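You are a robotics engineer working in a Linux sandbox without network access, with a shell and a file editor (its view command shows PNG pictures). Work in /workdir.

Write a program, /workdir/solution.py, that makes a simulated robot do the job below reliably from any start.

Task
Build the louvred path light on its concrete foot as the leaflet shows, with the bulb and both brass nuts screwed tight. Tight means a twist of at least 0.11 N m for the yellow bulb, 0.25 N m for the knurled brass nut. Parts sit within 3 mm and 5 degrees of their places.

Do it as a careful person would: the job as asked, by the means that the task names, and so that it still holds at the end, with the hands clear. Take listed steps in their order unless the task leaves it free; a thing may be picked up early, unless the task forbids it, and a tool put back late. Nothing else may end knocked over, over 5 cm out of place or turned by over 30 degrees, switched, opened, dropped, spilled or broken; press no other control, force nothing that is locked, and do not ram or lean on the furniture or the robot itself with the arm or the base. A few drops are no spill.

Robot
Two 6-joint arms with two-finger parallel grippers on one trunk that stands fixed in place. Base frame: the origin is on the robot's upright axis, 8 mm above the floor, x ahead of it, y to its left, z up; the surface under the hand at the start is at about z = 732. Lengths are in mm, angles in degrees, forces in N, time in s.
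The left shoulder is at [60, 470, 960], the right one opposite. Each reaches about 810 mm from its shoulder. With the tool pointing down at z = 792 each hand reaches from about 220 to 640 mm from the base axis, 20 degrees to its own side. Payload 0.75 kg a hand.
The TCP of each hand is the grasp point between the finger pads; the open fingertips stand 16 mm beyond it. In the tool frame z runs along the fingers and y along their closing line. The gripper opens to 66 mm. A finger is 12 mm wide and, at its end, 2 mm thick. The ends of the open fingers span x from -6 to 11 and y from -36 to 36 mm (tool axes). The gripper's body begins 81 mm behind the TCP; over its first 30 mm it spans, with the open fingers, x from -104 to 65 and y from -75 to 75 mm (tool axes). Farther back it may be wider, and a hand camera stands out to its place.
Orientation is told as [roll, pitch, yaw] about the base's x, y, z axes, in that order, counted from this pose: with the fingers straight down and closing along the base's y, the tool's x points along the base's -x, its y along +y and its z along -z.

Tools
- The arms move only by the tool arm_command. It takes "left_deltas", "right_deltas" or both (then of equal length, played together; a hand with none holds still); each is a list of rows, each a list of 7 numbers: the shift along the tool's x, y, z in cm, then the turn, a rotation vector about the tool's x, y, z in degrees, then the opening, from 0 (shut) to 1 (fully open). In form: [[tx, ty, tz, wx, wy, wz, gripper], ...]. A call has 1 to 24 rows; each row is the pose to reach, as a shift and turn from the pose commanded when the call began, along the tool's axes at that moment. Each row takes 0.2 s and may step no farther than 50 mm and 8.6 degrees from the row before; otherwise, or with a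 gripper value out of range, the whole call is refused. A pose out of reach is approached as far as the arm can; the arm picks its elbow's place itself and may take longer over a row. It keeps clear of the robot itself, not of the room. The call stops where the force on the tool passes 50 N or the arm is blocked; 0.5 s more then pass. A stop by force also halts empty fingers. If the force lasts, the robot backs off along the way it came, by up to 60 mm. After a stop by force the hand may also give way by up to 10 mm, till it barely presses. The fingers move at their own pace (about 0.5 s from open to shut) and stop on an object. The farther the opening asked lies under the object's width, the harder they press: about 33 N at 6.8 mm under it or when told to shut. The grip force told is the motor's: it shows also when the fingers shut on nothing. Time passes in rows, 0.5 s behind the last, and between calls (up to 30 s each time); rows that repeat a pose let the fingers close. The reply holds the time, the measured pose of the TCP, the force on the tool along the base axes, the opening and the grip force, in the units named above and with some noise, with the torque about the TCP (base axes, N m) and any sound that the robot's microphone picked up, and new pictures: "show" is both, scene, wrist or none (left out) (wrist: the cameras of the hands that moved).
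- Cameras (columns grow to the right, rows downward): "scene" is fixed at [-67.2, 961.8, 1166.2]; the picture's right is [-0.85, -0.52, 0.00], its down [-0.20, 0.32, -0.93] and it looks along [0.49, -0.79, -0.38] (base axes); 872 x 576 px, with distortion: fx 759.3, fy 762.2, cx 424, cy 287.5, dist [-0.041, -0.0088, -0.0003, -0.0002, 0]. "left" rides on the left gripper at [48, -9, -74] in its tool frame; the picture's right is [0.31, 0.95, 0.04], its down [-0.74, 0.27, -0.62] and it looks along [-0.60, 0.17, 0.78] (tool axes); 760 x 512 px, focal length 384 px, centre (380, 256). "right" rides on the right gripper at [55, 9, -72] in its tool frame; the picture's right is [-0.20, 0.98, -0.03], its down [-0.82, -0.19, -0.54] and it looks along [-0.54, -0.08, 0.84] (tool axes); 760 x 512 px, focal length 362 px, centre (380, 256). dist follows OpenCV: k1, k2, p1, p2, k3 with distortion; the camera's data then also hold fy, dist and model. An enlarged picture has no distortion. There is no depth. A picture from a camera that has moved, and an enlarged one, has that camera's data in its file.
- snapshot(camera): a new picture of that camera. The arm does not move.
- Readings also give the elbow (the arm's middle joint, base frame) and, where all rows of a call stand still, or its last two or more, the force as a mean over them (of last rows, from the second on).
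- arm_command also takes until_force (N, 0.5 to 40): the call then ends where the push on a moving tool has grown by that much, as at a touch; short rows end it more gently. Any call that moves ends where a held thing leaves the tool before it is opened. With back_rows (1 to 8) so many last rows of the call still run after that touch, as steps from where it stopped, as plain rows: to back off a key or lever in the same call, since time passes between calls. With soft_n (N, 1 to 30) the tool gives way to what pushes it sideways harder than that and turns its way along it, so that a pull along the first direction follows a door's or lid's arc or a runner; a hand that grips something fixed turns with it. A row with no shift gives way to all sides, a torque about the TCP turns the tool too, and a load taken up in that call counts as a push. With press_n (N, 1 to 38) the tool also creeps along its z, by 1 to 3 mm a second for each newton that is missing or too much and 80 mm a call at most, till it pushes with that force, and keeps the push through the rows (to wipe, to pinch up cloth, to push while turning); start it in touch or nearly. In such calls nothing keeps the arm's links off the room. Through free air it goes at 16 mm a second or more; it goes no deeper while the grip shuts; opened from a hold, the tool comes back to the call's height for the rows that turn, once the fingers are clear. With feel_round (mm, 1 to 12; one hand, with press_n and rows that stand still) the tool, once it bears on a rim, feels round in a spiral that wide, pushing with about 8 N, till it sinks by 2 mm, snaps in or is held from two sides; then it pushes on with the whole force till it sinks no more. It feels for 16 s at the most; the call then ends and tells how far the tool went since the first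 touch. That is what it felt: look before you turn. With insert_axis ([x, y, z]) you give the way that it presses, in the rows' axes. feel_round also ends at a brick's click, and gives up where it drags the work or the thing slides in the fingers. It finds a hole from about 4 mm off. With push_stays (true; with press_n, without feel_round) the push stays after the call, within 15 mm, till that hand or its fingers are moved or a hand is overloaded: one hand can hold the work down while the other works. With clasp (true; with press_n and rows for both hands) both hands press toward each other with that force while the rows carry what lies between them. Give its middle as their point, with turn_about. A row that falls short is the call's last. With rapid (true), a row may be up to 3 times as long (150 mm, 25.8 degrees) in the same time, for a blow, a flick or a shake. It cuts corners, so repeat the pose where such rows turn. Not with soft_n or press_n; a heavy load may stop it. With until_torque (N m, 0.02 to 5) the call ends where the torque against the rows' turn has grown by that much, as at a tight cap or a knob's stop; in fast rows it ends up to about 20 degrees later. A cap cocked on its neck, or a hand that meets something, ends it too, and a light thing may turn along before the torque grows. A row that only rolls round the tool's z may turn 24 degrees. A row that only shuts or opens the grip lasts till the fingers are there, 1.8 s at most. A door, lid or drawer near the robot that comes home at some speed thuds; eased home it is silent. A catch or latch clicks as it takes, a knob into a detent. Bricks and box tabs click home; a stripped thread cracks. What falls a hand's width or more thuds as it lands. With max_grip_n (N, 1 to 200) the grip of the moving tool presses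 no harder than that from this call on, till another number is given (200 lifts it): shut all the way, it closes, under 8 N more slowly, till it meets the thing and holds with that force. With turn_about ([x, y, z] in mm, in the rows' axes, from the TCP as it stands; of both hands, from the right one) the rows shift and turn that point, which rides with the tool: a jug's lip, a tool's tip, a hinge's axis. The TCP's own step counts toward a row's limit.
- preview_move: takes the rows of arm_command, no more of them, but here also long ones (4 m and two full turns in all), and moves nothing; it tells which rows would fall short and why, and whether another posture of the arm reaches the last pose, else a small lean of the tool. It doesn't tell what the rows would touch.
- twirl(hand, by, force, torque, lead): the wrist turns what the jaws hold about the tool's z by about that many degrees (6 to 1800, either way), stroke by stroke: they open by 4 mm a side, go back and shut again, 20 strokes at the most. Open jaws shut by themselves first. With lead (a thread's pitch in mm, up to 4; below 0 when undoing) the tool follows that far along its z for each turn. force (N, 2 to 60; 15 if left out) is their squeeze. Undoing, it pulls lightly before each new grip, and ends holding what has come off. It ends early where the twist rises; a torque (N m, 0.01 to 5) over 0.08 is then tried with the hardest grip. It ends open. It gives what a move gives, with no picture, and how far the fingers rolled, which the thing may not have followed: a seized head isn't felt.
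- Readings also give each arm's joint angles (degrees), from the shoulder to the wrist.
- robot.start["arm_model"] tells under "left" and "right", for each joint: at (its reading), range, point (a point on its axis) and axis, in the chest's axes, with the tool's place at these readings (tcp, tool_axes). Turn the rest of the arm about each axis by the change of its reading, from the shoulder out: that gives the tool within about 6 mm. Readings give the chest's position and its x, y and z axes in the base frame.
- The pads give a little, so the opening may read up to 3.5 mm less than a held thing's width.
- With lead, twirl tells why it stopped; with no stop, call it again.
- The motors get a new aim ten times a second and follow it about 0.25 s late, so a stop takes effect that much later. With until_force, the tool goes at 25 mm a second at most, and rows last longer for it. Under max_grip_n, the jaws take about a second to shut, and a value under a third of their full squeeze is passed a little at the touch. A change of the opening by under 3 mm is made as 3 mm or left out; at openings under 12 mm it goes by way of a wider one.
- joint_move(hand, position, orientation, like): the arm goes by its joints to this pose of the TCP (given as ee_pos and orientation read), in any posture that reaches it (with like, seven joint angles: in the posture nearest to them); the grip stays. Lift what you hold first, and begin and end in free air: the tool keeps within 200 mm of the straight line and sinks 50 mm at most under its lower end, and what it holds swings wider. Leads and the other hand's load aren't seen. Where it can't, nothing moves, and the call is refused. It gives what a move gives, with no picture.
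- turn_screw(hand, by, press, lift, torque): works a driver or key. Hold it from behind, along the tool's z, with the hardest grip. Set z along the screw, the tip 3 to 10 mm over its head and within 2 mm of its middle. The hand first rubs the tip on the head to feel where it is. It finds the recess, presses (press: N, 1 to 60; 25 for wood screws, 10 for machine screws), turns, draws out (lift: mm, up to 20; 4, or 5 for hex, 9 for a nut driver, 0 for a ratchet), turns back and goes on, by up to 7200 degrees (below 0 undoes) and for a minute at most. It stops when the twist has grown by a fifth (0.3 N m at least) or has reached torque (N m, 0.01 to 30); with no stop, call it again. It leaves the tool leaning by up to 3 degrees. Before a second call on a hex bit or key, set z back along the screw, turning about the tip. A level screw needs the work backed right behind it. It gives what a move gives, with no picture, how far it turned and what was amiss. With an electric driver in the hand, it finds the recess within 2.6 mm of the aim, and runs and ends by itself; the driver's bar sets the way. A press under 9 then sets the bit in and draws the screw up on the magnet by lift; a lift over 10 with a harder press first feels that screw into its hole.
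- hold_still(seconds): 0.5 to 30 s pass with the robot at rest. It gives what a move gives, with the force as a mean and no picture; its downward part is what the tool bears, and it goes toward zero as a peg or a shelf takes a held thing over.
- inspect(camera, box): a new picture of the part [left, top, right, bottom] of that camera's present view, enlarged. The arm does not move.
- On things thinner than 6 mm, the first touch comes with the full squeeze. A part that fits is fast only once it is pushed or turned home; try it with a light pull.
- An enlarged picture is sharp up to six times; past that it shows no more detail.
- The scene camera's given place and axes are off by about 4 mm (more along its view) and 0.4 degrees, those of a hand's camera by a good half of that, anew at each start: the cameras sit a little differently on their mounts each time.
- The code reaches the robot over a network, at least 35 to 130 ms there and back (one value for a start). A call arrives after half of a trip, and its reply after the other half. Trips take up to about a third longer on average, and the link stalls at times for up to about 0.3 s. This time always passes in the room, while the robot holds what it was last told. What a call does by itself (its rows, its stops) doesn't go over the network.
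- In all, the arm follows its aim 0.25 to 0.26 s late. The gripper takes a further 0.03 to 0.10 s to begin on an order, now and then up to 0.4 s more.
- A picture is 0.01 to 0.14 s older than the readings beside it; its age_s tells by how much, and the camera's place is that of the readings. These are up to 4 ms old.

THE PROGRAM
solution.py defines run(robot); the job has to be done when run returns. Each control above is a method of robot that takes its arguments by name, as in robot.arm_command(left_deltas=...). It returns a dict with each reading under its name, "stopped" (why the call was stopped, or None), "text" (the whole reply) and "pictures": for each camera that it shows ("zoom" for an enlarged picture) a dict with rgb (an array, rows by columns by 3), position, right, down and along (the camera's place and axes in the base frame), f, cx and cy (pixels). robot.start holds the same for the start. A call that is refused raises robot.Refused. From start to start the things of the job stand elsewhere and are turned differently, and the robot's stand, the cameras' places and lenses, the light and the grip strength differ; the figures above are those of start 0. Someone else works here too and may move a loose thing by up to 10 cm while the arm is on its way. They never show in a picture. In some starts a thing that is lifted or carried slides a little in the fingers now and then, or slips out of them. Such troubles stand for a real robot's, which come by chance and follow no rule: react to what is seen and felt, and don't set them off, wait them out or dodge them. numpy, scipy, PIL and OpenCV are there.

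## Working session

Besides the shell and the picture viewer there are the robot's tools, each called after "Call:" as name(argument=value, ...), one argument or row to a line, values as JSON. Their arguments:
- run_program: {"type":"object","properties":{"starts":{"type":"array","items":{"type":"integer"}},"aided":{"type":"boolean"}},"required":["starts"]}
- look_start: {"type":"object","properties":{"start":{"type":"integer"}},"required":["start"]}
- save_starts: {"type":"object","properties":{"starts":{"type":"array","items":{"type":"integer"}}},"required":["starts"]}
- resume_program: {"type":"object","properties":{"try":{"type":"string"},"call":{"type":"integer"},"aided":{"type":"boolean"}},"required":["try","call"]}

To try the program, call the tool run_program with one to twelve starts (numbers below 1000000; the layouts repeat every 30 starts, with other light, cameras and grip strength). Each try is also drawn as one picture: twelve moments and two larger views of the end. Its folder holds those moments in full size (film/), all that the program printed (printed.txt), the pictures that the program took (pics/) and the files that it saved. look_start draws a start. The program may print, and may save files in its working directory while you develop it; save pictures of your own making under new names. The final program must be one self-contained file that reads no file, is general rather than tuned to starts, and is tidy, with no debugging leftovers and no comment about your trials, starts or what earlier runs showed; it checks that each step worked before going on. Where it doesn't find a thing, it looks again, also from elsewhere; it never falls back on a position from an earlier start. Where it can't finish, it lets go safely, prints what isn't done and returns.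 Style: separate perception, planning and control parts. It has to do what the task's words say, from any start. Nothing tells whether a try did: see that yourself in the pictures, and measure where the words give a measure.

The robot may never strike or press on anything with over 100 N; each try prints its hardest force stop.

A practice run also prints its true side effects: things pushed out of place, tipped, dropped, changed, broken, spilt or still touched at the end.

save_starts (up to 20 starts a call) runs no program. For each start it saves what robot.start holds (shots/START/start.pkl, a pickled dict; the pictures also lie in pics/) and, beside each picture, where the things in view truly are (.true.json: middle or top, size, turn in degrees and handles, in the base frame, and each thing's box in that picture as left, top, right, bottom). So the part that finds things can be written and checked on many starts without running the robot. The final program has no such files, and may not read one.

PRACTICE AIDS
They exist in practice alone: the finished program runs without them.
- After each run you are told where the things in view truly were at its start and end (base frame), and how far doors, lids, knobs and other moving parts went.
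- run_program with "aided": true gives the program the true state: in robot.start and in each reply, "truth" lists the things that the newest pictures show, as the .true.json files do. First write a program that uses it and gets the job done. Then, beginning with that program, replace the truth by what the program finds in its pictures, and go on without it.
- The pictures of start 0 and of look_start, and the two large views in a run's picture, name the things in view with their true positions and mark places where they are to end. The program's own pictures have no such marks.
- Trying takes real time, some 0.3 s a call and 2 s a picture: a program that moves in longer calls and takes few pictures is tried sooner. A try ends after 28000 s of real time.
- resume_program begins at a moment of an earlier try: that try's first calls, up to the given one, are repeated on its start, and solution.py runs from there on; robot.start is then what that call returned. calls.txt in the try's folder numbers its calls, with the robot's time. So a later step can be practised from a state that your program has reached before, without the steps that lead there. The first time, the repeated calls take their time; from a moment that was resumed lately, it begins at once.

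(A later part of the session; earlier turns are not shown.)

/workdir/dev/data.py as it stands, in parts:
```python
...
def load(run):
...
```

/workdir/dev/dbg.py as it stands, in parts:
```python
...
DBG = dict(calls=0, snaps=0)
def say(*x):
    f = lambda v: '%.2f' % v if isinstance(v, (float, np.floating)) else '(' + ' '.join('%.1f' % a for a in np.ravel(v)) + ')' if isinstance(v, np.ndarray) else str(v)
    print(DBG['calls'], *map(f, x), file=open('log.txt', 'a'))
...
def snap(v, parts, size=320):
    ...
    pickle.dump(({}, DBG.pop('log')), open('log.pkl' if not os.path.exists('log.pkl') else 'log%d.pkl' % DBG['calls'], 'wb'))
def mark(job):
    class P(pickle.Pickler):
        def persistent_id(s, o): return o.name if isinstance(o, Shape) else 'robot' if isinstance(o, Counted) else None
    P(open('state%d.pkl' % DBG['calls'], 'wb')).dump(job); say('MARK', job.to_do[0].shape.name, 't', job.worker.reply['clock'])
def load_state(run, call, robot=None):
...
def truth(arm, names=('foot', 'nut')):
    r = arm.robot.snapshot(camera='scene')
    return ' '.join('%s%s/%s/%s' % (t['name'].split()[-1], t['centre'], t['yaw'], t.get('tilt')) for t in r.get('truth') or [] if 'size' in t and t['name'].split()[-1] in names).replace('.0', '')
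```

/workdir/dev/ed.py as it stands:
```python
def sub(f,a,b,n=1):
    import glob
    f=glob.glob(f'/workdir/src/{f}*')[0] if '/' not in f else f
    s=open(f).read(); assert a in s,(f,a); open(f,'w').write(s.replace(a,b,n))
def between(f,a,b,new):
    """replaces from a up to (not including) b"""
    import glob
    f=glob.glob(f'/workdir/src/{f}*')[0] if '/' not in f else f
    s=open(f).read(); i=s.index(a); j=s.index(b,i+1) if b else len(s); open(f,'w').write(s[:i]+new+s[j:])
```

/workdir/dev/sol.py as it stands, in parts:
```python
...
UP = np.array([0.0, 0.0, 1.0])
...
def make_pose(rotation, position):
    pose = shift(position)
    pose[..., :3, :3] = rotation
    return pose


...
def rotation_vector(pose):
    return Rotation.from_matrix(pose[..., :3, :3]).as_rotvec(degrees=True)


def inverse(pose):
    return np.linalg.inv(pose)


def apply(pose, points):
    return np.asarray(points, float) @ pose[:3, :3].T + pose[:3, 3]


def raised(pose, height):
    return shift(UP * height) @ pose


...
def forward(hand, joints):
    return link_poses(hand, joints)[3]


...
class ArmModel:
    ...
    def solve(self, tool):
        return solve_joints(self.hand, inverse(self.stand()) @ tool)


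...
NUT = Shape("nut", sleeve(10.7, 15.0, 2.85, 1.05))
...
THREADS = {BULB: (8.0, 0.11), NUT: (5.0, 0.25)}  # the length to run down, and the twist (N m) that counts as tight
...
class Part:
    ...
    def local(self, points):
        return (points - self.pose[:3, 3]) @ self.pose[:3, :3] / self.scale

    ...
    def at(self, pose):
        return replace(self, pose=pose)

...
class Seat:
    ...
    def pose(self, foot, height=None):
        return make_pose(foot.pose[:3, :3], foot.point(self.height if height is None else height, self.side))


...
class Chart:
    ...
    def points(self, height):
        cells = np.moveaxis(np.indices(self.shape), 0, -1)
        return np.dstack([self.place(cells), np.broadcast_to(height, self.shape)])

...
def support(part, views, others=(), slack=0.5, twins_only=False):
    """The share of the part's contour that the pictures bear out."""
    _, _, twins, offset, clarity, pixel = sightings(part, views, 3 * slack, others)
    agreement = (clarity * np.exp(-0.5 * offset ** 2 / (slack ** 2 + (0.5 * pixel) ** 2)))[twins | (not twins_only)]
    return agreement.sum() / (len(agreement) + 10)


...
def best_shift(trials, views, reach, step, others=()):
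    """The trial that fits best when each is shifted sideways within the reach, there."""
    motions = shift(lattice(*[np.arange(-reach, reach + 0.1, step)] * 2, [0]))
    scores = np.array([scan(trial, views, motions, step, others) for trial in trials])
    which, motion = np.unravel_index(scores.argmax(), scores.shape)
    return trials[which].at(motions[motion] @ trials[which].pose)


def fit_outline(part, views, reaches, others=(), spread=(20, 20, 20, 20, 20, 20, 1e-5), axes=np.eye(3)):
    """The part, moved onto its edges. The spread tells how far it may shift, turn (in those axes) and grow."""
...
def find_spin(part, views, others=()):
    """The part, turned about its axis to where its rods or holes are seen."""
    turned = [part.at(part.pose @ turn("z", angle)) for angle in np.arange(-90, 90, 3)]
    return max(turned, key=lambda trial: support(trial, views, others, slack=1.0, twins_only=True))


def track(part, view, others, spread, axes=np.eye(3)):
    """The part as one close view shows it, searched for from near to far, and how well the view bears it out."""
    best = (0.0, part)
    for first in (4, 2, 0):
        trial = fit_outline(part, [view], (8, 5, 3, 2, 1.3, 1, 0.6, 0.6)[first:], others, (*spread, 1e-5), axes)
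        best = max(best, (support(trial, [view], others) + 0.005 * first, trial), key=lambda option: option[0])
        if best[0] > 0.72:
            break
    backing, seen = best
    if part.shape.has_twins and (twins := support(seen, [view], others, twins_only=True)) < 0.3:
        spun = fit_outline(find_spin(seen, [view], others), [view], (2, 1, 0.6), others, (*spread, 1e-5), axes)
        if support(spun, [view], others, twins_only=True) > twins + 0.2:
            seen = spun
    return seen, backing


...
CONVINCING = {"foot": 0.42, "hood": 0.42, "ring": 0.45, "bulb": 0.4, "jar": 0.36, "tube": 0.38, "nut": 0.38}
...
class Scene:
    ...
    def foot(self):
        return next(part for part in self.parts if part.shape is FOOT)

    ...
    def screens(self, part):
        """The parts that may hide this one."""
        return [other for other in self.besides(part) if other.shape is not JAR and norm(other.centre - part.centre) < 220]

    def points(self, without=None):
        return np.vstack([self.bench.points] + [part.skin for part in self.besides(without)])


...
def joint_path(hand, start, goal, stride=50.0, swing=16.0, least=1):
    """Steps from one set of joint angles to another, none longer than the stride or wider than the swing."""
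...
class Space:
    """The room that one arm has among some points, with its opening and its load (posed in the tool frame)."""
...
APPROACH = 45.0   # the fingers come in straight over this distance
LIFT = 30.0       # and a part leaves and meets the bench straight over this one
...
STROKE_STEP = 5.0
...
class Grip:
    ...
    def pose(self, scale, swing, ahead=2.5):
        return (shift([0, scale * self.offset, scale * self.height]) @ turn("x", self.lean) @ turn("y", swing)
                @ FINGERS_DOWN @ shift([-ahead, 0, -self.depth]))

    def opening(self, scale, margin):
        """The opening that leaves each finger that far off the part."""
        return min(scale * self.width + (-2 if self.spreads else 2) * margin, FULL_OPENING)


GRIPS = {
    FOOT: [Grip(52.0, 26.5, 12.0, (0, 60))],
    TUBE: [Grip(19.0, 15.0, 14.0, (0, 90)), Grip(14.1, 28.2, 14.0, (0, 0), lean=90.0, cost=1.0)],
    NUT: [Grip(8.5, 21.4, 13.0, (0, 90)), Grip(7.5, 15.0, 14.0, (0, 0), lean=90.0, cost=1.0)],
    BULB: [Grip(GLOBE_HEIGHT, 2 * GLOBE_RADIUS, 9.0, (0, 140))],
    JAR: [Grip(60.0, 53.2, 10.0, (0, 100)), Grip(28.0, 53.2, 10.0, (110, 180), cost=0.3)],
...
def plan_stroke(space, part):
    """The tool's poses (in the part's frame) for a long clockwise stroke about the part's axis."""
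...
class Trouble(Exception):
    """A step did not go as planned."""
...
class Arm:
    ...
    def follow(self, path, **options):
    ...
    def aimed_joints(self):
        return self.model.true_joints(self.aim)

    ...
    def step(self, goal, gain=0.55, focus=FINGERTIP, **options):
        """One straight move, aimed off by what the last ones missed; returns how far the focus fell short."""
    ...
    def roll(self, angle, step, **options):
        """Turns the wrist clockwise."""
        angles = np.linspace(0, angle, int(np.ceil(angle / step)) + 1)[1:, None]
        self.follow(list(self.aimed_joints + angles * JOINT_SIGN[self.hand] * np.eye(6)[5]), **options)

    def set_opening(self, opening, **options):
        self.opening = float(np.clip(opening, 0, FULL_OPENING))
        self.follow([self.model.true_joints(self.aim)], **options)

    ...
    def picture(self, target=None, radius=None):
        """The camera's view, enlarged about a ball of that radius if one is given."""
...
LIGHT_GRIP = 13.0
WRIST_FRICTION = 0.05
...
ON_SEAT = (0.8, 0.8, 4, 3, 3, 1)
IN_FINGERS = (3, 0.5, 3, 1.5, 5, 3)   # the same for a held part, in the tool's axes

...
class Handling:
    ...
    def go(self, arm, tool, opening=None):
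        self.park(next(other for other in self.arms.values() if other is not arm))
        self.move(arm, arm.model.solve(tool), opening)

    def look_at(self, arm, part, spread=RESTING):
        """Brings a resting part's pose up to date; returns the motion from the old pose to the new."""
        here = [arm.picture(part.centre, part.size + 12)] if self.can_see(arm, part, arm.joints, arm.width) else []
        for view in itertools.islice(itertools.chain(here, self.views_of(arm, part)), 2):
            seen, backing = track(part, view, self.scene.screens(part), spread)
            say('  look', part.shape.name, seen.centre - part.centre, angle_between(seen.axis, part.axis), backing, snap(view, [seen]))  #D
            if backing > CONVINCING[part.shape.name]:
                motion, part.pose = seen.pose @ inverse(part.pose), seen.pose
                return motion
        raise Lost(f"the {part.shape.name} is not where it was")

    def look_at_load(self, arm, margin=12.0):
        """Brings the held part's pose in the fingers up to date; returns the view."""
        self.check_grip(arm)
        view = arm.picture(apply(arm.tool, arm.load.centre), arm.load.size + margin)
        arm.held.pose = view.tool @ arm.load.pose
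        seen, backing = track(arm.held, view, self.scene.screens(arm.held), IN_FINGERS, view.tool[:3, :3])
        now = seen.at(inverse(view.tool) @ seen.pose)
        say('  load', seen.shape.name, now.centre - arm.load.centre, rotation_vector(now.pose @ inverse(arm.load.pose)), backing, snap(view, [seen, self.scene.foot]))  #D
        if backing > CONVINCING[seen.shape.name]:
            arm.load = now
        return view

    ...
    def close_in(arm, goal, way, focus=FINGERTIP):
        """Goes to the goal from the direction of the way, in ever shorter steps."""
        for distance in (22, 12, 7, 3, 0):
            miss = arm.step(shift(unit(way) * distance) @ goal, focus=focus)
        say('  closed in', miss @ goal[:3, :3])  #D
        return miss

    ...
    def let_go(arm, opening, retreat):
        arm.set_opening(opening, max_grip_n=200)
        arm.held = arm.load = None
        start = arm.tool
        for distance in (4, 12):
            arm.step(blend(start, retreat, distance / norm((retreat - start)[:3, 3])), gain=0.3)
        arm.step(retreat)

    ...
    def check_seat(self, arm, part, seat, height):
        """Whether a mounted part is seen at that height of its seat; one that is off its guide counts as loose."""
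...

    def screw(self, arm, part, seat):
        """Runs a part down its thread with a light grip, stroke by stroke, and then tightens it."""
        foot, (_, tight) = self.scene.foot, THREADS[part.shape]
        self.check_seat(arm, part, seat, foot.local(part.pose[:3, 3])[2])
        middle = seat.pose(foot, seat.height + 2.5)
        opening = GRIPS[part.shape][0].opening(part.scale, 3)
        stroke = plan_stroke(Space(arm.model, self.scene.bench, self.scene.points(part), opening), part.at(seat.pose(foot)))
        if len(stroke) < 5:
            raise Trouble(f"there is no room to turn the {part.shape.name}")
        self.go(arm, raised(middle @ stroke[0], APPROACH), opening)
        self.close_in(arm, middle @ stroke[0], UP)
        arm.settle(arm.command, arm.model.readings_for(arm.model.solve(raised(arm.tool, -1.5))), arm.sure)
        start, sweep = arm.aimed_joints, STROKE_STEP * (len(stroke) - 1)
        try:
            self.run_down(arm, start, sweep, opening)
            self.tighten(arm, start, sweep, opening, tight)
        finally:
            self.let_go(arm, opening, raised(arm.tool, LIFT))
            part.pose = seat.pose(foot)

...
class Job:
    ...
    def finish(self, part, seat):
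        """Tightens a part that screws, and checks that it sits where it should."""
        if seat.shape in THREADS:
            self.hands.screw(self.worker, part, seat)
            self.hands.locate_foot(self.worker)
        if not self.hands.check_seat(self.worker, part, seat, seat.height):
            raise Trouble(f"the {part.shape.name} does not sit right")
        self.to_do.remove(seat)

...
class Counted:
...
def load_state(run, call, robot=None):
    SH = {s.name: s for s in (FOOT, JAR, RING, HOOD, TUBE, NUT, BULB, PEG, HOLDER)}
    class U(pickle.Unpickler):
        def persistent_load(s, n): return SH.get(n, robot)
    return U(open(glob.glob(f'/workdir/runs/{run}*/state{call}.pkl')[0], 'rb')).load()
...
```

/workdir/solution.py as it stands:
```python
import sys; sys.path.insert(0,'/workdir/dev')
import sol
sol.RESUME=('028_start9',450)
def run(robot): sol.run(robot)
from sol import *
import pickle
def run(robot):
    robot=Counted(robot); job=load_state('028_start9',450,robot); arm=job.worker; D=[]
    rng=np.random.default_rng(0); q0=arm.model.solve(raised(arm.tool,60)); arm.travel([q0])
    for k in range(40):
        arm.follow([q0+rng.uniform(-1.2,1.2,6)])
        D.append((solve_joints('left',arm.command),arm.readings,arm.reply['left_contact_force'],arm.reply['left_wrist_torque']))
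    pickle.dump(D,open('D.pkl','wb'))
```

Call:
resume_program(
  try="028_start9",
  call=450,
)

```text
start 9: the program ran to its end; ended at 573 s after 41 calls; force stops 0; side effects: none; picture: runs/030_start9/film.png
truly, at the start (base frame, mm): concrete lamp foot middle [417.0, 245.0, 814.0], turned -71.0 degrees; tinted lamp jar middle [410.0, 367.0, 788.0], turned 104.0 degrees; white spacer tube middle [367.0, 60.0, 758.0], turned 3.0 degrees; white spacer tube middle [277.0, 55.0, 747.0], turned 90.0 degrees; green louvre ring middle [263.0, 440.0, 753.0], turned 88.0 degrees; white spacer tube middle [443.0, -121.0, 747.0], turned 136.0 degrees; white spacer tube middle [547.0, 153.0, 758.0], turned -43.0 degrees; green louvre ring middle [527.0, 444.0, 753.0], turned 170.0 degrees; white spacer tube middle [544.0, 272.0, 758.0], turned 78.0 degrees; white spacer tube middle [369.0, -136.0, 740.0], turned 1.0 degrees; black lamp hood middle [560.0, 9.0, 767.0], turned -126.0 degrees; yellow bulb middle [288.0, 247.0, 761.0], turned 113.0 degrees; knurled brass nut middle [261.0, 166.0, 740.0], turned -164.0 degrees; knurled brass nut middle [399.0, -24.0, 752.0], turned 135.0 degrees; path light board middle [417.0, 233.0, 745.0], turned -82.0 degrees
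truly, at the end (base frame, mm): concrete lamp foot middle [421.0, 243.0, 814.0], turned -89.0 degrees; tinted lamp jar middle [421.0, 243.0, 826.0], turned 22.0 degrees; green louvre ring middle [420.0, 242.0, 836.0], turned 90.0 degrees; white spacer tube middle [422.0, 199.0, 796.0], turned 54.0 degrees; green louvre ring middle [421.0, 242.0, 805.0], turned 92.0 degrees; white spacer tube middle [421.0, 286.0, 796.0], turned 11.0 degrees; black lamp hood middle [420.0, 242.0, 882.0], turned -90.0 degrees; knurled brass nut middle [261.0, 166.0, 740.0], turned -164.0 degrees; knurled brass nut middle [399.0, -24.0, 752.0], turned 135.0 degrees; path light board middle [417.0, 233.0, 745.0], turned -82.0 degrees; path light leaflet middle [822.0, 366.0, 865.0], turned -87.0 degrees
```

```bash
cd /workdir && cat > dev/tk.py <<'E'
import sys,pickle,glob; sys.path.insert(0,'dev')
from sol import *
np.set_printoptions(precision=3)
D=pickle.load(open(glob.glob('runs/030*/D.pkl')[0],'rb'))
E=[];T=[]
for c,q,F,M in D:
    P=forward('left',q+np.vstack([np.zeros(6),.01*np.eye(6)]))
    J=np.hstack([(P[1:,:3,3]-P[0,:3,3])/1000/np.radians(.01), rotation_vector(P[1:]@inverse(P[0]))/.01])
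    E.append(c-q); T.append(-J@np.r_[F,M])
E,T=np.array(E),np.array(T)
for j in range(6):
    p=np.polyfit(E[:,j],T[:,j],1); print(j,p,np.std(T[:,j]-np.polyval(p,E[:,j])).round(3),E[:,j].std().round(3),E[:,j].mean().round(3))
K=np.array([np.polyfit(E[:,j],T[:,j],1)[0] for j in range(6)])
print((J.T@np.diag(np.radians(1/K))@J)[:3,:3]*1000, q)
E
python3 dev/tk.py
```

```text
0 [ 0.325 -0.085] 0.482 0.243 0.122
1 [0.858 0.475] 1.151 1.007 -0.886
2 [3.927 1.906] 1.067 0.564 -0.485
3 [0.176 0.01 ] 0.319 0.278 -0.167
4 [0.563 0.058] 1.267 0.319 0.056
5 [-0.008 -0.002] 0.046 0.292 0.149
[[4.337 4.666 0.96 ]
 [4.666 8.973 0.276]
 [0.96  0.276 4.678]] [ 40.279   0.283 106.889 -24.925  52.891  53.414]
```

```bash
cd /workdir && python3 - <<'E'
import sys; sys.path.insert(0,'dev')
from ed import *
between('h_','    def screw(self',None,'''
class Screwing:
    """Runs a part down its thread with a light grip, stroke by stroke, and then tightens it."""

    def __init__(self, hands, arm, part):
        self.hands, self.arm, self.part = hands, arm, part
        self.grip, scene = GRIPS[part.shape][0], hands.scene
        self.opening = self.grip.opening(part.scale, 5 if part.shape is NUT else 3)
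        self.stroke = plan_stroke(Space(arm.model, scene.bench, scene.points(part), self.opening),
                                  part.at(scene.mounted[part].pose(scene.foot)))
        if len(self.stroke) < 5:
            raise Trouble(f"there is no room to turn the {part.shape.name}")
        self.sweep, self.frame = STROKE_STEP * (len(self.stroke) - 1), scene.foot.pose[:3, :3]
        self.start = None  # the joints at which the present stroke began

    @property
    def first_pose(self):
        return make_pose(self.frame, self.part.pose[:3, 3]) @ self.stroke[0]

    def run(self):
        arm = self.arm
        self.hands.go(arm, raised(self.first_pose, APPROACH), self.opening)
        self.hands.close_in(arm, self.first_pose, UP)
        try:
            self.run_down()
            self.tighten()
        finally:
            self.hands.let_go(arm, self.opening, raised(arm.tool, LIFT))

    def regrip(self, force):
        """Opens, turns back, centres the fingers on the part as it is seen, and shuts them."""
        arm, part = self.arm, self.part
        if self.start is not None:
            arm.set_opening(self.opening, max_grip_n=200)
            arm.follow(joint_path(arm.hand, arm.aimed_joints, self.start, swing=22), rapid=True)
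        view = arm.picture(part.centre, part.size + 12)
        seen, backing = track(part, view, self.hands.scene.screens(part), ON_THREAD)
        say('   see', seen.centre - part.centre, backing, snap(view, [seen]), apply(inverse(arm.tool), seen.centre))  #D
        if backing > CONVINCING[part.shape.name]:
            part.pose = seen.pose
        for n in range(4):
            miss = arm.step(self.first_pose) @ self.first_pose[:3, :3]
            if (np.abs(miss) < [0.7, 1.2, 1.5]).all():
                break
        self.start = arm.aimed_joints
        arm.set_opening(0, max_grip_n=force)
        say('   grip', n, miss, apply(inverse(arm.tool), part.centre), arm.width, truth(arm))  #D
        if abs(arm.width - part.scale * self.grip.width) > 4:
            raise Trouble(f"the fingers missed the {part.shape.name}")

    def run_down(self):
        """Turns until the twist rises."""
        for n in range(int(3000 / self.sweep)):
            self.regrip(LIGHT_GRIP)
            try:
                self.arm.roll(self.sweep, 9.0, until_torque=0.12)
            except Trouble:
                return
            say('   stroke', n, self.arm.twisting, (self.arm.tool - self.first_pose)[:3, 3], self.arm.width, truth(self.arm))  #D
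            if self.arm.twisting > 0.15:
                return
        raise Trouble("the thread does not take")

    def tighten(self):
        """Turns on by small steps with the full grip until the twist is well above what counts as tight."""
        arm, tight = self.arm, THREADS[self.part.shape][1]
        mark(self, 'screw')  #D
        if DBG.get('stop'): raise SystemExit  #D
        arm.set_opening(0, max_grip_n=200)
        twists = [0.0] * 8
        for _ in range(50):
            if abs(arm.aimed_joints[5] - self.start[5]) > self.sweep:
                self.regrip(200)
            arm.roll(1.5 if twists[-1] > 0.12 else 3.0, 3.0)
            twists.append(arm.twisting - WRIST_FRICTION)
            earlier, lately = np.mean(twists[-8:-4]), np.mean(twists[-4:])
            if twists[-1] > tight + 0.15 or tight + 0.04 < lately < earlier + 0.015:
                say('  tight', *twists[8:])  #D
                return
        say('  not tight', *twists[8:])  #D
        raise Trouble("the thread does not come tight")
''')
sub('h_','IN_FINGERS =','ON_THREAD = (4, 4, 1, 0.5, 0.5, 1)\nIN_FINGERS =')
sub('i_','            self.hands.screw(self.worker, part, seat)\n','''            self.hands.check_seat(self.worker, part, seat, self.scene.foot.local(part.pose[:3, 3])[2])
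            Screwing(self.hands, self.worker, part).run()
''')
sub('/workdir/dev/dbg.py',"def mark(job):","def mark(job, name=None):")
sub('/workdir/dev/dbg.py',"say('MARK', job.to_do[0].shape.name, 't', job.worker.reply['clock'])","say('MARK', name) if name else say('MARK', job.to_do[0].shape.name, 't', job.worker.reply['clock'])")
sub('/workdir/dev/dbg.py',"    r = arm.robot.snapshot(camera='scene')\n","    if not DBG.get('truth'): return ''\n    names = DBG['truth']; r = arm.robot.snapshot(camera='scene')\n")
sub('/workdir/dev/dbg.py',"if 'size' in t and t['name'].split()[-1] in names)","if 'size' in t and t['name'].split()[-1] in names and t['centre'][2] > 790)")
E
dev/use 028_start9 450; echo "sol.DBG.update(stop=1,truth=('foot','nut'))" >> solution.py
```

```text
(no output)
```

Call:
resume_program(
  try="028_start9",
  call=450,
  aided=true,
)

```text
start 9: the program ran to its end; ended at 741 s after 150 calls; force stops 0; side effects: none; picture: runs/031_start9/film.png
truly, at the start (base frame, mm): concrete lamp foot middle [417.0, 245.0, 814.0], turned -71.0 degrees; tinted lamp jar middle [410.0, 367.0, 788.0], turned 104.0 degrees; white spacer tube middle [367.0, 60.0, 758.0], turned 3.0 degrees; white spacer tube middle [277.0, 55.0, 747.0], turned 90.0 degrees; green louvre ring middle [263.0, 440.0, 753.0], turned 88.0 degrees; white spacer tube middle [443.0, -121.0, 747.0], turned 136.0 degrees; white spacer tube middle [547.0, 153.0, 758.0], turned -43.0 degrees; green louvre ring middle [527.0, 444.0, 753.0], turned 170.0 degrees; white spacer tube middle [544.0, 272.0, 758.0], turned 78.0 degrees; white spacer tube middle [369.0, -136.0, 740.0], turned 1.0 degrees; black lamp hood middle [560.0, 9.0, 767.0], turned -126.0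 degrees; yellow bulb middle [288.0, 247.0, 761.0], turned 113.0 degrees; knurled brass nut middle [261.0, 166.0, 740.0], turned -164.0 degrees; knurled brass nut middle [399.0, -24.0, 752.0], turned 135.0 degrees; path light board middle [417.0, 233.0, 745.0], turned -82.0 degrees
truly, at the end (base frame, mm): concrete lamp foot middle [410.0, 250.0, 814.0], turned -78.0 degrees; green louvre ring middle [409.0, 249.0, 836.0], turned 102.0 degrees; green louvre ring middle [410.0, 249.0, 805.0], turned 103.0 degrees; black lamp hood middle [410.0, 249.0, 882.0], turned -77.0 degrees; knurled brass nut middle [400.0, 292.0, 883.0], turned -155.0 degrees; knurled brass nut middle [399.0, -24.0, 752.0], turned 135.0 degrees; path light board middle [416.0, 233.0, 745.0], turned -82.0 degrees; path light leaflet middle [822.0, 366.0, 865.0], turned -87.0 degrees
```

```bash
cd /workdir && dev/lg | grep -v ' at ' | tail -28
```

```text
516 see (-0.0 3.3 0.1) 0.28 #10 (-1.6 2.7 11.7)
520 grip 1 (0.5 0.9 1.2) (1.2 0.1 15.5) 21.10 foot[416, 242, 814]/-84/0 nut[411, 286, 887]/178/0
522 stroke 4 0.08 (2.5 0.5 1.6) 21.10 foot[421, 245, 814]/-90/0 nut[421, 288, 887]/-1/0
525 see (4.9 1.3 -0.5) 0.69 #11 (-3.2 1.2 16.2)
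528 grip 0 (0.4 -0.7 0.7) (0.8 -0.1 14.5) 21.10 foot[421, 245, 814]/-90/0 nut[421, 288, 887]/-1/0
530 stroke 5 0.01 (2.7 0.9 0.2) 21.10 foot[421, 245, 814]/-90/0 nut[421, 289, 886]/180/0
533 see (0.5 0.4 -0.5) 0.72 #12 (2.7 -0.1 14.6)
539 grip 3 (1.0 0.8 2.7) (1.3 0.0 17.2) 21.10 foot[421, 245, 814]/-90/0 nut[421, 289, 886]/180/0
541 stroke 6 0.07 (0.9 0.4 3.1) 20.80 foot[420, 245, 814]/-90/0 nut[420, 289, 886]/1/0
544 see (-0.5 0.3 -0.4) 0.72 #13 (2.4 0.3 17.5)
550 grip 3 (-0.6 0.1 -0.4) (-1.0 -0.3 13.6) 20.50 foot[421, 245, 814]/-90/0 nut[421, 289, 886]/1/0
552 stroke 7 0.03 (-1.1 0.3 -0.6) 20.30 foot[417, 245, 814]/-87/0 nut[415, 288, 885]/-178/0
555 see (-0.2 2.5 0.1) 0.30 #14 (-1.4 2.3 13.4)
558 grip 0 (-0.4 -0.4 0.1) (0.3 -0.3 15.0) 20.80 foot[418, 245, 814]/-87/0 nut[415, 288, 885]/-178/0
560 stroke 8 0.07 (-0.0 1.1 0.8) 20.80 foot[421, 247, 814]/-92/0 nut[423, 290, 885]/3/0
563 see (2.1 1.4 -0.7) 0.68 #15 (-0.8 0.5 15.9)
566 grip 0 (0.4 -0.3 -0.6) (1.1 -0.5 12.9) 20.80 foot[421, 247, 814]/-91/0 nut[423, 291, 885]/3/0
568 stroke 9 0.04 (1.7 0.9 -1.2) 20.50 foot[421, 247, 814]/-91/0 nut[422, 291, 884]/-175/0
571 see (-0.1 0.4 -0.7) 0.75 #16 (2.0 0.1 13.5)
575 grip 1 (0.1 0.1 -0.8) (-0.9 0.2 13.3) 20.30 foot[421, 247, 814]/-91/0 nut[422, 290, 884]/-176/0
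577 stroke 10 0.01 (-2.7 -0.1 -0.6) 20.30 foot[417, 247, 814]/-88/0 nut[416, 290, 884]/5/0
580 see (-0.4 2.8 -0.0) 0.32 #17 (-2.8 2.5 13.3)
585 grip 2 (0.4 -0.1 -0.8) (0.9 -0.7 12.1) 20.50 foot[417, 247, 814]/-88/0 nut[416, 290, 884]/5/0
587 stroke 11 0.15 (0.8 3.1 -2.2) 20.30 foot[423, 252, 814]/-97/0 nut[428, 295, 883]/-170/0
590 see (-0.5 -0.7 0.0) 0.24 #18 (4.6 -4.1 11.8)
595 grip 2 (-0.5 -0.3 -1.1) (-1.4 1.0 15.2) 18.70 foot[413, 244, 814]/-82/0 nut[407, 287, 884]/-148/0
596 !! stopped in row 6 (left hand): the held thing left the tool; the commanded pose is now the measured one
596 MARK screw
```

```bash
cd /workdir && python3 - <<'E'
import sys; sys.path.insert(0,'dev')
from ed import *
between('c_','def track(',None,'''def track(part, views, others, spread, axes=np.eye(3)):
    """The part as close views show it, searched for from near to far, and how well they bear it out."""
    best = (0.0, part)
    for rank, (search, first) in enumerate([(0, 4), (0, 2), (0, 0), (2.5 * spread[0], 3)]):
        start = best_shift([part], views, search, 1.0, others) if search else part
        trial = fit_outline(start, views, (8, 5, 3, 2, 1.3, 1, 0.6, 0.6)[first:], others, (*spread, 1e-5), axes)
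        best = max(best, (support(trial, views, others) + 0.01 * (2 - rank), trial), key=lambda option: option[0])
        if best[0] > 0.72:
            break
    backing, seen = best
    if part.shape.has_twins and (twins := support(seen, views, others, twins_only=True)) < 0.3:
        spun = fit_outline(find_spin(seen, views, others), views, (2, 1, 0.6), others, (*spread, 1e-5), axes)
        if support(spun, views, others, twins_only=True) > twins + 0.2:
            seen = spun
    return seen, backing
''')
sub('h_','track(part, view, self.scene','track(part, [view], self.scene')
sub('h_','track(arm.held, view,','track(arm.held, [view],')
sub('h_','5 if part.shape is NUT else 3','3')
between('h_','        self.start = None','    def run_down','''        self.start = arm.model.solve(self.pose(0))  # the joints at which the present stroke began

    def pose(self, step):
        return make_pose(self.frame, self.part.pose[:3, 3]) @ self.stroke[step]

    def run(self):
        arm = self.arm
        self.hands.go(arm, raised(self.pose(-1), APPROACH), self.opening)
        self.hands.close_in(arm, self.pose(-1), UP)
        try:
            self.run_down()
            self.tighten()
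        finally:
            if DBG.get('stop'): raise  #D
            self.hands.let_go(arm, self.opening, raised(arm.tool, LIFT))

    def regrip(self, force):
        """Opens, turns back, centres the fingers on the part as seen from both ends of the stroke, and shuts them."""
        arm, part = self.arm, self.part
        arm.set_opening(self.opening, max_grip_n=200)
        views = [arm.picture(part.centre, part.size + 15)]
        arm.follow(joint_path(arm.hand, arm.aimed_joints, self.start, swing=22), rapid=True)
        views.append(arm.picture(part.centre, part.size + 15))
        seen, backing = track(part, views, self.hands.scene.screens(part), ON_THREAD)
        say('   see', seen.centre - part.centre, backing, [snap(v, [seen]) for v in views], *[track(seen, [v], [], (3, 3, .01, .01, .01, .01))[0].centre - seen.centre for v in views])  #D
        if backing > CONVINCING[part.shape.name]:
            part.pose = seen.pose
        for n in range(4):
            miss = arm.step(self.pose(0), np.array([0.55, 0.55, 0.25])) @ self.pose(0)[:3, :3]
            if (np.abs(miss) < [0.7, 1.2, 2.0]).all():
                break
        self.start = arm.aimed_joints
        arm.set_opening(0, max_grip_n=force)
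        say('   grip', n, miss, apply(inverse(arm.tool), part.centre), arm.width, truth(arm))  #D
        if abs(arm.width - part.scale * self.grip.width) > 4:
            raise Trouble(f"the fingers missed the {part.shape.name}")

''')
sub('h_','self.first_pose)[:3, 3]','self.pose(0))[:3, 3]')
E
dev/use 028_start9 450; echo "sol.DBG.update(stop=1,truth=('foot','nut'))" >> solution.py
```

```text
(no output)
```

Call:
resume_program(
  try="028_start9",
  call=450,
  aided=true,
)

```text
start 9: the program ran to its end; ended at 699 s after 121 calls; force stops 0; side effects: pl nut0 is still touched; picture: runs/032_start9/film.png
truly, at the start (base frame, mm): concrete lamp foot middle [417.0, 245.0, 814.0], turned -71.0 degrees; tinted lamp jar middle [410.0, 367.0, 788.0], turned 104.0 degrees; white spacer tube middle [367.0, 60.0, 758.0], turned 3.0 degrees; white spacer tube middle [277.0, 55.0, 747.0], turned 90.0 degrees; green louvre ring middle [263.0, 440.0, 753.0], turned 88.0 degrees; white spacer tube middle [443.0, -121.0, 747.0], turned 136.0 degrees; white spacer tube middle [547.0, 153.0, 758.0], turned -43.0 degrees; green louvre ring middle [527.0, 444.0, 753.0], turned 170.0 degrees; white spacer tube middle [544.0, 272.0, 758.0], turned 78.0 degrees; white spacer tube middle [369.0, -136.0, 740.0], turned 1.0 degrees; black lamp hood middle [560.0, 9.0, 767.0], turned -126.0 degrees; yellow bulb middle [288.0, 247.0, 761.0], turned 113.0 degrees; knurled brass nut middle [261.0, 166.0, 740.0], turned -164.0 degrees; knurled brass nut middle [399.0, -24.0, 752.0], turned 135.0 degrees; path light board middle [417.0, 233.0, 745.0], turned -82.0 degrees
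truly, at the end (base frame, mm): concrete lamp foot middle [423.0, 249.0, 814.0], turned -91.0 degrees; green louvre ring middle [422.0, 248.0, 836.0], turned 89.0 degrees; green louvre ring middle [423.0, 248.0, 805.0], turned 90.0 degrees; black lamp hood middle [423.0, 248.0, 882.0], turned -91.0 degrees; knurled brass nut middle [424.0, 292.0, 883.0], turned 178.0 degrees; knurled brass nut middle [399.0, -24.0, 752.0], turned 135.0 degrees; path light board middle [417.0, 233.0, 745.0], turned -82.0 degrees; path light leaflet middle [822.0, 366.0, 865.0], turned -87.0 degrees
```

```bash
cd /workdir && dev/lg | grep -v ' at ' | tail -28
```

```text
474 look nut (0.1 0.9 -0.1) 0.89 0.74 #5
474 seat nut (-0.9 0.3 -0.1) 0.89
480 closed in (0.0 0.2 -0.6)
484 see (0.5 -0.3 -0.9) 0.76 ['#6', '#7'] (0.1 0.3 0.0) (-0.1 -0.1 0.0)
490 grip 3 (0.7 -0.2 -1.7) (1.1 -0.3 12.5) 21.10 foot[422, 244, 814]/-89/0 nut[421, 287, 889]/176/0
493 stroke 0 0.07 (-1.3 2.0 -2.0) 20.80 foot[422, 246, 814]/-89/0 nut[421, 290, 888]/-108/0
497 see (0.1 2.1 -0.4) 0.73 ['#8', '#9'] (0.5 0.6 0.0) (-0.1 0.0 0.0)
502 grip 2 (0.4 -0.6 0.9) (-0.0 -0.1 14.0) 20.80 foot[422, 246, 814]/-89/0 nut[421, 290, 888]/-108/0
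505 stroke 1 0.00 (0.1 0.2 -0.7) 20.80 foot[422, 246, 814]/-89/0 nut[422, 290, 888]/-32/0
509 see (0.6 0.1 -0.7) 0.79 ['#10', '#11'] (0.1 0.2 0.0) (-0.0 -0.1 0.0)
514 grip 2 (0.4 0.5 -0.8) (0.3 -0.2 12.5) 20.30 foot[422, 246, 814]/-90/0 nut[422, 290, 888]/-31/0
517 stroke 2 -0.00 (-0.8 0.3 -1.9) 20.30 foot[422, 246, 814]/-90/0 nut[422, 290, 887]/45/0
521 see (-0.1 0.4 -1.1) 0.77 ['#12', '#13'] (0.2 0.3 0.0) (-0.1 -0.2 0.0)
526 grip 2 (0.1 -0.2 -0.1) (0.0 -0.2 13.9) 20.30 foot[422, 246, 814]/-89/0 nut[422, 290, 887]/45/0
529 stroke 3 0.07 (0.5 0.2 -0.5) 20.30 foot[423, 246, 814]/-90/0 nut[423, 290, 886]/120/0
533 see (1.1 0.3 -0.6) 0.75 ['#14', '#15'] (0.2 0.2 0.0) (-0.0 -0.2 0.0)
538 grip 2 (-0.5 0.3 0.9) (0.3 -0.2 14.1) 20.50 foot[423, 246, 814]/-90/0 nut[423, 290, 886]/120/0
541 stroke 4 0.05 (-0.9 0.2 -0.4) 20.30 foot[423, 247, 814]/-90/0 nut[422, 290, 885]/-165/0
545 see (-0.8 0.4 -1.1) 0.74 ['#16', '#17'] (0.2 0.2 0.0) (-0.1 -0.1 0.0)
548 grip 0 (0.5 0.1 0.2) (1.0 -0.0 12.6) 20.50 foot[422, 247, 814]/-90/0 nut[422, 290, 885]/-167/0
551 stroke 5 0.09 (-1.8 1.7 -2.2) 20.50 foot[422, 249, 814]/-89/0 nut[421, 292, 885]/-92/0
555 see (-0.8 1.7 -0.6) 0.75 ['#18', '#19'] (0.1 0.4 0.0) (-0.1 -0.0 0.0)
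558 grip 0 (-0.0 -0.4 -0.6) (0.1 -0.1 13.6) 20.80 foot[422, 249, 814]/-89/0 nut[421, 292, 885]/-92/0
561 stroke 6 0.02 (-0.7 0.0 -1.1) 20.80 foot[422, 249, 814]/-89/0 nut[421, 292, 884]/-17/0
565 see (-0.3 0.2 -0.6) 0.73 ['#20', '#21'] (0.2 0.1 0.0) (-0.3 -0.3 0.0)
570 grip 2 (-0.4 -1.0 0.5) (-1.1 -0.1 13.9) 20.80 foot[422, 249, 814]/-89/0 nut[421, 292, 884]/-17/0
571 !! stopped in row 19 (left hand): the torque grew by the amount asked; the commanded pose is now the measured one
571 MARK screw
```

```bash
cd /workdir && dev/use; cat >> solution.py <<'E'
from sol import *
def run(robot):
    robot=Counted(robot); DBG.update(calls=571,truth=('foot','nut')); s=load_state('032_start9',571,robot); arm=s.arm
    arm.set_opening(0,max_grip_n=200)
    def show(t): say(t,(arm.tool-s.pose(0))[:3,3],np.array(arm.reply['left_contact_force']),arm.width,truth(arm))
    show('0')
    for press in (0,0,0,0,10,10,10,20,20,20,28,28,28):
        tw=[]
        for k in range(2):
            try: arm.roll(3,3,**(dict(press_n=press,push_stays=True) if press else {}))
            except Trouble as t: say(t)
            tw.append('%.2f'%arm.twisting)
        show(f'{press} '+' '.join(tw))
E
```

```text
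(no output)
```

Call:
resume_program(
  try="032_start9",
  call=571,
  aided=true,
)

```text
start 9: the program ran to its end; ended at 722 s after 41 calls; force stops 0; side effects: pl nut0 is still touched; picture: runs/033_start9/film.png
truly, at the start (base frame, mm): concrete lamp foot middle [417.0, 245.0, 814.0], turned -71.0 degrees; tinted lamp jar middle [410.0, 367.0, 788.0], turned 104.0 degrees; white spacer tube middle [367.0, 60.0, 758.0], turned 3.0 degrees; white spacer tube middle [277.0, 55.0, 747.0], turned 90.0 degrees; green louvre ring middle [263.0, 440.0, 753.0], turned 88.0 degrees; white spacer tube middle [443.0, -121.0, 747.0], turned 136.0 degrees; white spacer tube middle [547.0, 153.0, 758.0], turned -43.0 degrees; green louvre ring middle [527.0, 444.0, 753.0], turned 170.0 degrees; white spacer tube middle [544.0, 272.0, 758.0], turned 78.0 degrees; white spacer tube middle [369.0, -136.0, 740.0], turned 1.0 degrees; black lamp hood middle [560.0, 9.0, 767.0], turned -126.0 degrees; yellow bulb middle [288.0, 247.0, 761.0], turned 113.0 degrees; knurled brass nut middle [261.0, 166.0, 740.0], turned -164.0 degrees; knurled brass nut middle [399.0, -24.0, 752.0], turned 135.0 degrees; path light board middle [417.0, 233.0, 745.0], turned -82.0 degrees
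truly, at the end (base frame, mm): concrete lamp foot middle [417.0, 246.0, 814.0], turned -113.0 degrees; green louvre ring middle [416.0, 245.0, 836.0], turned 67.0 degrees; green louvre ring middle [416.0, 245.0, 805.0], turned 68.0 degrees; black lamp hood middle [416.0, 246.0, 881.0], turned -113.0 degrees; knurled brass nut middle [434.0, 286.0, 883.0], turned 132.0 degrees; knurled brass nut middle [399.0, -24.0, 752.0], turned 135.0 degrees; path light board middle [417.0, 233.0, 745.0], turned -82.0 degrees; path light leaflet middle [822.0, 366.0, 865.0], turned -87.0 degrees
```

```bash
cd /workdir && dev/lg | awk '!/!!/ || n++<3' | tail -28
```

```text
573 0 (1.2 0.6 -0.4) (0.4 1.4 -3.5) 20.30 foot[423, 249, 814]/-91/0 nut[424, 292, 883]/178/0
576 0 0.22 0.20 (1.2 0.7 -0.4) (0.6 -0.6 -3.5) 20.30 foot[423, 249, 814]/-91/0 nut[424, 292, 883]/174/0
579 0 0.25 0.25 (1.4 0.8 -0.4) (1.5 -0.8 -3.8) 20.30 foot[423, 249, 814]/-91/0 nut[424, 292, 883]/168/0
582 0 0.30 0.23 (1.3 0.5 -0.3) (1.3 -1.5 -5.4) 20.30 foot[420, 248, 814]/-95/0 nut[424, 292, 883]/162/0
585 0 0.23 0.20 (1.2 -1.1 -0.4) (1.3 -3.0 -6.4) 20.30 foot[415, 247, 814]/-101/0 nut[423, 290, 883]/156/0
588 10 0.19 0.23 (4.3 -2.7 -0.4) (4.5 -4.4 2.9) 20.30 foot[414, 246, 814]/-106/0 nut[426, 288, 883]/150/0
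591 10 0.36 0.40 (6.6 -2.7 -0.7) (3.5 -2.8 15.3) 20.50 foot[415, 246, 814]/-107/0 nut[428, 288, 883]/146/0
594 10 0.45 0.50 (6.7 -2.7 -0.7) (2.0 -0.9 12.3) 20.50 foot[415, 246, 814]/-108/0 nut[428, 288, 883]/140/0
597 20 0.48 0.41 (10.3 -3.1 -1.0) (3.3 -1.3 21.2) 20.80 foot[416, 246, 814]/-111/0 nut[431, 287, 883]/136/0
600 20 0.54 0.45 (11.6 -2.6 -1.1) (3.8 -0.7 22.6) 20.80 foot[416, 246, 814]/-112/0 nut[432, 287, 883]/134/0
603 20 0.22 0.27 (12.2 -1.7 -1.1) (2.5 1.0 20.4) 20.30 foot[416, 246, 814]/-112/0 nut[432, 286, 883]/134/0
606 28 0.30 0.38 (13.3 -1.1 -1.7) (-0.8 2.8 26.4) 20.00 foot[416, 246, 814]/-112/0 nut[433, 286, 883]/134/0
609 28 0.44 0.36 (15.1 -0.6 -3.1) (2.0 2.9 32.1) 20.30 foot[417, 246, 814]/-113/0 nut[434, 286, 883]/133/0
612 28 0.28 0.48 (16.2 -0.4 -3.9) (-1.9 4.6 28.5) 19.20 foot[417, 246, 814]/-113/0 nut[434, 286, 883]/132/0
```

```bash
cd /workdir && dev/use 028_start9 18; echo "sol.DBG.update(stop=1,truth=('foot','bulb'))" >> solution.py
```

```text
(no output)
```

Call:
resume_program(
  try="028_start9",
  call=18,
  aided=true,
)

```text
start 9: the program ran to its end; ended at 236 s after 208 calls; force stops 0; side effects: pl bulb is still touched; picture: runs/034_start9/film.png
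truly, at the start (base frame, mm): concrete lamp foot middle [417.0, 245.0, 814.0], turned -71.0 degrees; tinted lamp jar middle [410.0, 367.0, 788.0], turned 104.0 degrees; white spacer tube middle [367.0, 60.0, 758.0], turned 3.0 degrees; white spacer tube middle [277.0, 55.0, 747.0], turned 90.0 degrees; green louvre ring middle [263.0, 440.0, 753.0], turned 88.0 degrees; white spacer tube middle [443.0, -121.0, 747.0], turned 136.0 degrees; white spacer tube middle [547.0, 153.0, 758.0], turned -43.0 degrees; green louvre ring middle [527.0, 444.0, 753.0], turned 170.0 degrees; white spacer tube middle [544.0, 272.0, 758.0], turned 78.0 degrees; white spacer tube middle [369.0, -136.0, 740.0], turned 1.0 degrees; black lamp hood middle [560.0, 9.0, 767.0], turned -126.0 degrees; yellow bulb middle [288.0, 247.0, 761.0], turned 113.0 degrees; knurled brass nut middle [261.0, 166.0, 740.0], turned -164.0 degrees; knurled brass nut middle [399.0, -24.0, 752.0], turned 135.0 degrees; path light board middle [417.0, 233.0, 745.0], turned -82.0 degrees
truly, at the end (base frame, mm): concrete lamp foot middle [404.0, 257.0, 814.0], turned -87.0 degrees; tinted lamp jar middle [410.0, 367.0, 788.0], turned 104.0 degrees; white spacer tube middle [366.0, 60.0, 758.0], turned 3.0 degrees; white spacer tube middle [277.0, 55.0, 747.0], turned 90.0 degrees; green louvre ring middle [263.0, 440.0, 753.0], turned 88.0 degrees; white spacer tube middle [443.0, -121.0, 747.0], turned 136.0 degrees; white spacer tube middle [547.0, 153.0, 758.0], turned -43.0 degrees; green louvre ring middle [527.0, 444.0, 753.0], turned 170.0 degrees; white spacer tube middle [544.0, 272.0, 758.0], turned 78.0 degrees; white spacer tube middle [369.0, -136.0, 740.0], turned 1.0 degrees; black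 lamp hood middle [560.0, 9.0, 767.0], turned -126.0 degrees; yellow bulb middle [404.0, 257.0, 818.0], turned -57.0 degrees; knurled brass nut middle [261.0, 166.0, 740.0], turned -164.0 degrees; knurled brass nut middle [399.0, -24.0, 752.0], turned 135.0 degrees; path light board middle [416.0, 233.0, 745.0], turned -82.0 degrees; path light leaflet middle [822.0, 366.0, 865.0], turned -87.0 degrees
```

```bash
cd /workdir && dev/lg | grep 'stroke\|!!\|MARK' | tail -22;  dev/lg | grep 'see\|grip' | tail -6
```

```text
18 MARK bulb t 38.90
64 stroke 0 0.03 (0.6 -0.5 -1.1) 33.00 foot[418, 245, 814]/-71/0 bulb[418, 245, 824]/120/0
75 stroke 1 0.07 (0.1 0.8 2.0) 33.00 foot[418, 246, 814]/-130/0 bulb[418, 246, 824]/40/0
87 stroke 2 0.07 (1.2 -1.0 1.0) 33.30 foot[419, 242, 814]/-88/0 bulb[419, 242, 823]/2/0
96 stroke 3 0.01 (-1.6 1.0 -0.4) 32.80 foot[415, 244, 814]/-86/0 bulb[415, 244, 823]/-75/0
105 stroke 4 -0.00 (-1.2 0.9 -0.7) 33.00 foot[414, 244, 814]/-86/0 bulb[414, 244, 822]/-154/0
115 stroke 5 -0.01 (-1.2 -0.5 0.0) 32.80 foot[412, 244, 814]/-104/0 bulb[412, 244, 822]/127/0
127 stroke 6 0.03 (1.3 1.6 0.8) 33.30 foot[413, 245, 814]/-87/0 bulb[413, 245, 821]/64/0
139 stroke 7 0.06 (-1.2 0.0 -1.4) 32.80 foot[410, 246, 814]/-124/0 bulb[410, 246, 821]/-11/0
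151 stroke 8 0.07 (1.2 -0.7 2.1) 33.00 foot[413, 243, 814]/-87/0 bulb[413, 243, 820]/-52/0
163 stroke 9 0.05 (-0.4 -1.0 -2.3) 33.00 foot[410, 248, 814]/-129/0 bulb[410, 248, 820]/-94/0
175 stroke 10 0.05 (2.5 2.7 5.2) 33.00 foot[412, 248, 814]/-85/0 bulb[412, 248, 820]/-128/0
187 stroke 11 -0.00 (0.0 1.8 -2.8) 33.00 foot[408, 251, 814]/-80/0 bulb[408, 251, 819]/179/0
199 stroke 12 0.05 (-0.5 -1.6 -1.3) 32.80 foot[406, 254, 814]/-77/0 bulb[406, 254, 819]/127/1
208 stroke 13 0.12 (0.2 1.1 -2.2) 33.00 foot[405, 255, 814]/-80/0 bulb[405, 255, 818]/48/0
218 stroke 14 0.11 (-0.2 0.6 -2.0) 32.80 foot[405, 256, 814]/-84/0 bulb[405, 256, 818]/-31/0
226 !! stopped in row 4 (left hand): the torque grew by the amount asked; the commanded pose is now the measured one
226 MARK screw
203 see (-0.6 1.2 -0.7) 0.74 ['#34', '#35'] (0.2 -0.1 -0.0) (-0.0 0.0 -0.0)
206 grip 0 (-0.0 0.5 -1.6) (-0.1 0.3 17.8) 33.00 foot[406, 254, 814]/-77/0 bulb[406, 254, 819]/127/0
212 see (-0.4 0.6 -0.8) 0.73 ['#36', '#37'] (0.2 -0.1 0.0) (-0.1 0.1 0.0)
216 grip 1 (0.5 -0.3 -1.7) (0.1 -0.2 17.9) 32.80 foot[405, 255, 814]/-80/0 bulb[405, 255, 818]/48/0
222 see (-0.3 1.2 -0.6) 0.59 ['#38', '#39'] (0.0 -0.0 0.0) (-0.7 0.6 0.0)
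225 grip 0 (-0.1 0.2 -0.5) (-0.2 0.1 19.1) 33.30 foot[404, 257, 814]/-81/0 bulb[404, 257, 818]/-29/0
```

```bash
cd /workdir && dev/use; cat >> solution.py <<'E'
from sol import *
def run(robot):
    robot=Counted(robot); DBG.update(calls=226,truth=('foot','bulb')); s=load_state('034_start9',226,robot); arm=s.arm
    arm.set_opening(0,max_grip_n=200)
    def show(t): say(t,(arm.tool-s.pose(0))[:3,3],np.array(arm.reply['left_contact_force']),arm.width,arm.readings[5]-arm.aim[5],truth(arm))
    show('0')
    for press in (12,)*9:
        try: arm.roll(2,3,**(dict(press_n=press,push_stays=True) if press else {}))
        except Trouble as t: say(t)
        show(f'{press} %.2f'%arm.twisting)
    print(arm.reply['text'])
    arm.set_opening(0); show('still %.2f'%arm.twisting)
    arm.set_opening(s.opening); show('open')
    arm.follow([arm.aimed_joints]*15); show('wait')
E
```

```text
(no output)
```

Call:
resume_program(
  try="034_start9",
  call=226,
  aided=true,
)

```text
start 9: the program ran to its end; ended at 247 s after 26 calls; force stops 0; side effects: none; picture: runs/035_start9/film.png
truly, at the start (base frame, mm): concrete lamp foot middle [417.0, 245.0, 814.0], turned -71.0 degrees; tinted lamp jar middle [410.0, 367.0, 788.0], turned 104.0 degrees; white spacer tube middle [367.0, 60.0, 758.0], turned 3.0 degrees; white spacer tube middle [277.0, 55.0, 747.0], turned 90.0 degrees; green louvre ring middle [263.0, 440.0, 753.0], turned 88.0 degrees; white spacer tube middle [443.0, -121.0, 747.0], turned 136.0 degrees; white spacer tube middle [547.0, 153.0, 758.0], turned -43.0 degrees; green louvre ring middle [527.0, 444.0, 753.0], turned 170.0 degrees; white spacer tube middle [544.0, 272.0, 758.0], turned 78.0 degrees; white spacer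 tube middle [369.0, -136.0, 740.0], turned 1.0 degrees; black lamp hood middle [560.0, 9.0, 767.0], turned -126.0 degrees; yellow bulb middle [288.0, 247.0, 761.0], turned 113.0 degrees; knurled brass nut middle [261.0, 166.0, 740.0], turned -164.0 degrees; knurled brass nut middle [399.0, -24.0, 752.0], turned 135.0 degrees; path light board middle [417.0, 233.0, 745.0], turned -82.0 degrees
truly, at the end (base frame, mm): concrete lamp foot middle [414.0, 250.0, 814.0], turned -101.0 degrees; tinted lamp jar middle [410.0, 367.0, 788.0], turned 104.0 degrees; white spacer tube middle [366.0, 60.0, 758.0], turned 3.0 degrees; white spacer tube middle [277.0, 55.0, 747.0], turned 90.0 degrees; green louvre ring middle [263.0, 440.0, 753.0], turned 88.0 degrees; white spacer tube middle [443.0, -121.0, 747.0], turned 136.0 degrees; white spacer tube middle [547.0, 153.0, 758.0], turned -43.0 degrees; green louvre ring middle [527.0, 444.0, 753.0], turned 170.0 degrees; white spacer tube middle [544.0, 272.0, 758.0], turned 78.0 degrees; white spacer tube middle [369.0, -136.0, 740.0], turned 1.0 degrees; black lamp hood middle [560.0, 9.0, 767.0], turned -126.0 degrees; yellow bulb middle [414.0, 250.0, 818.0], turned -67.0 degrees; knurled brass nut middle [261.0, 166.0, 740.0], turned -164.0 degrees; knurled brass nut middle [399.0, -24.0, 752.0], turned 135.0 degrees; path light board middle [416.0, 233.0, 745.0], turned -82.0 degrees; path light leaflet middle [822.0, 366.0, 865.0], turned -87.0 degrees
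clock: 241.7
left_ee_pos: [415.0, 252.3, 838.2]
left_orientation: [1.5, -1.7, -74.5]
left_contact_force: [-0.1, -0.6, 14.2]
left_still pressing with: 12
left_wrist_torque: [-0.38, 0.55, 0.57]
left_width: 32.8
left_finger_force: 30.9
left_joint angles: [31.5, 21.9, 0.0, 104.6, 0.0, 51.3, -43.0]
left_elbow: [202.9, 383.0, 1216.0]
right_ee_pos: [403.1, -465.9, 1066.9]
right_orientation: [1.5, -10.5, 2.8]
right_contact_force: [-3.4, -0.6, -3.2]
right_wrist_torque: [-0.01, -0.2, -0.01]
right_width: 66.0
right_finger_force: 0.0
right_joint angles: [-0.5, -9.9, 0.0, 100.3, 2.1, 79.2, -3.6]
right_elbow: [67.0, -469.9, 1266.1]
left joints allow a turn about the tool's z of: [130.0, -220.0]
chest position: [-0.2, -0.0, 959.9]
chest axes: [[1.0, 0.0, 0.0002], [0.0, 1.0, 0.0002], [-0.0002, -0.0002, 1.0]]
```

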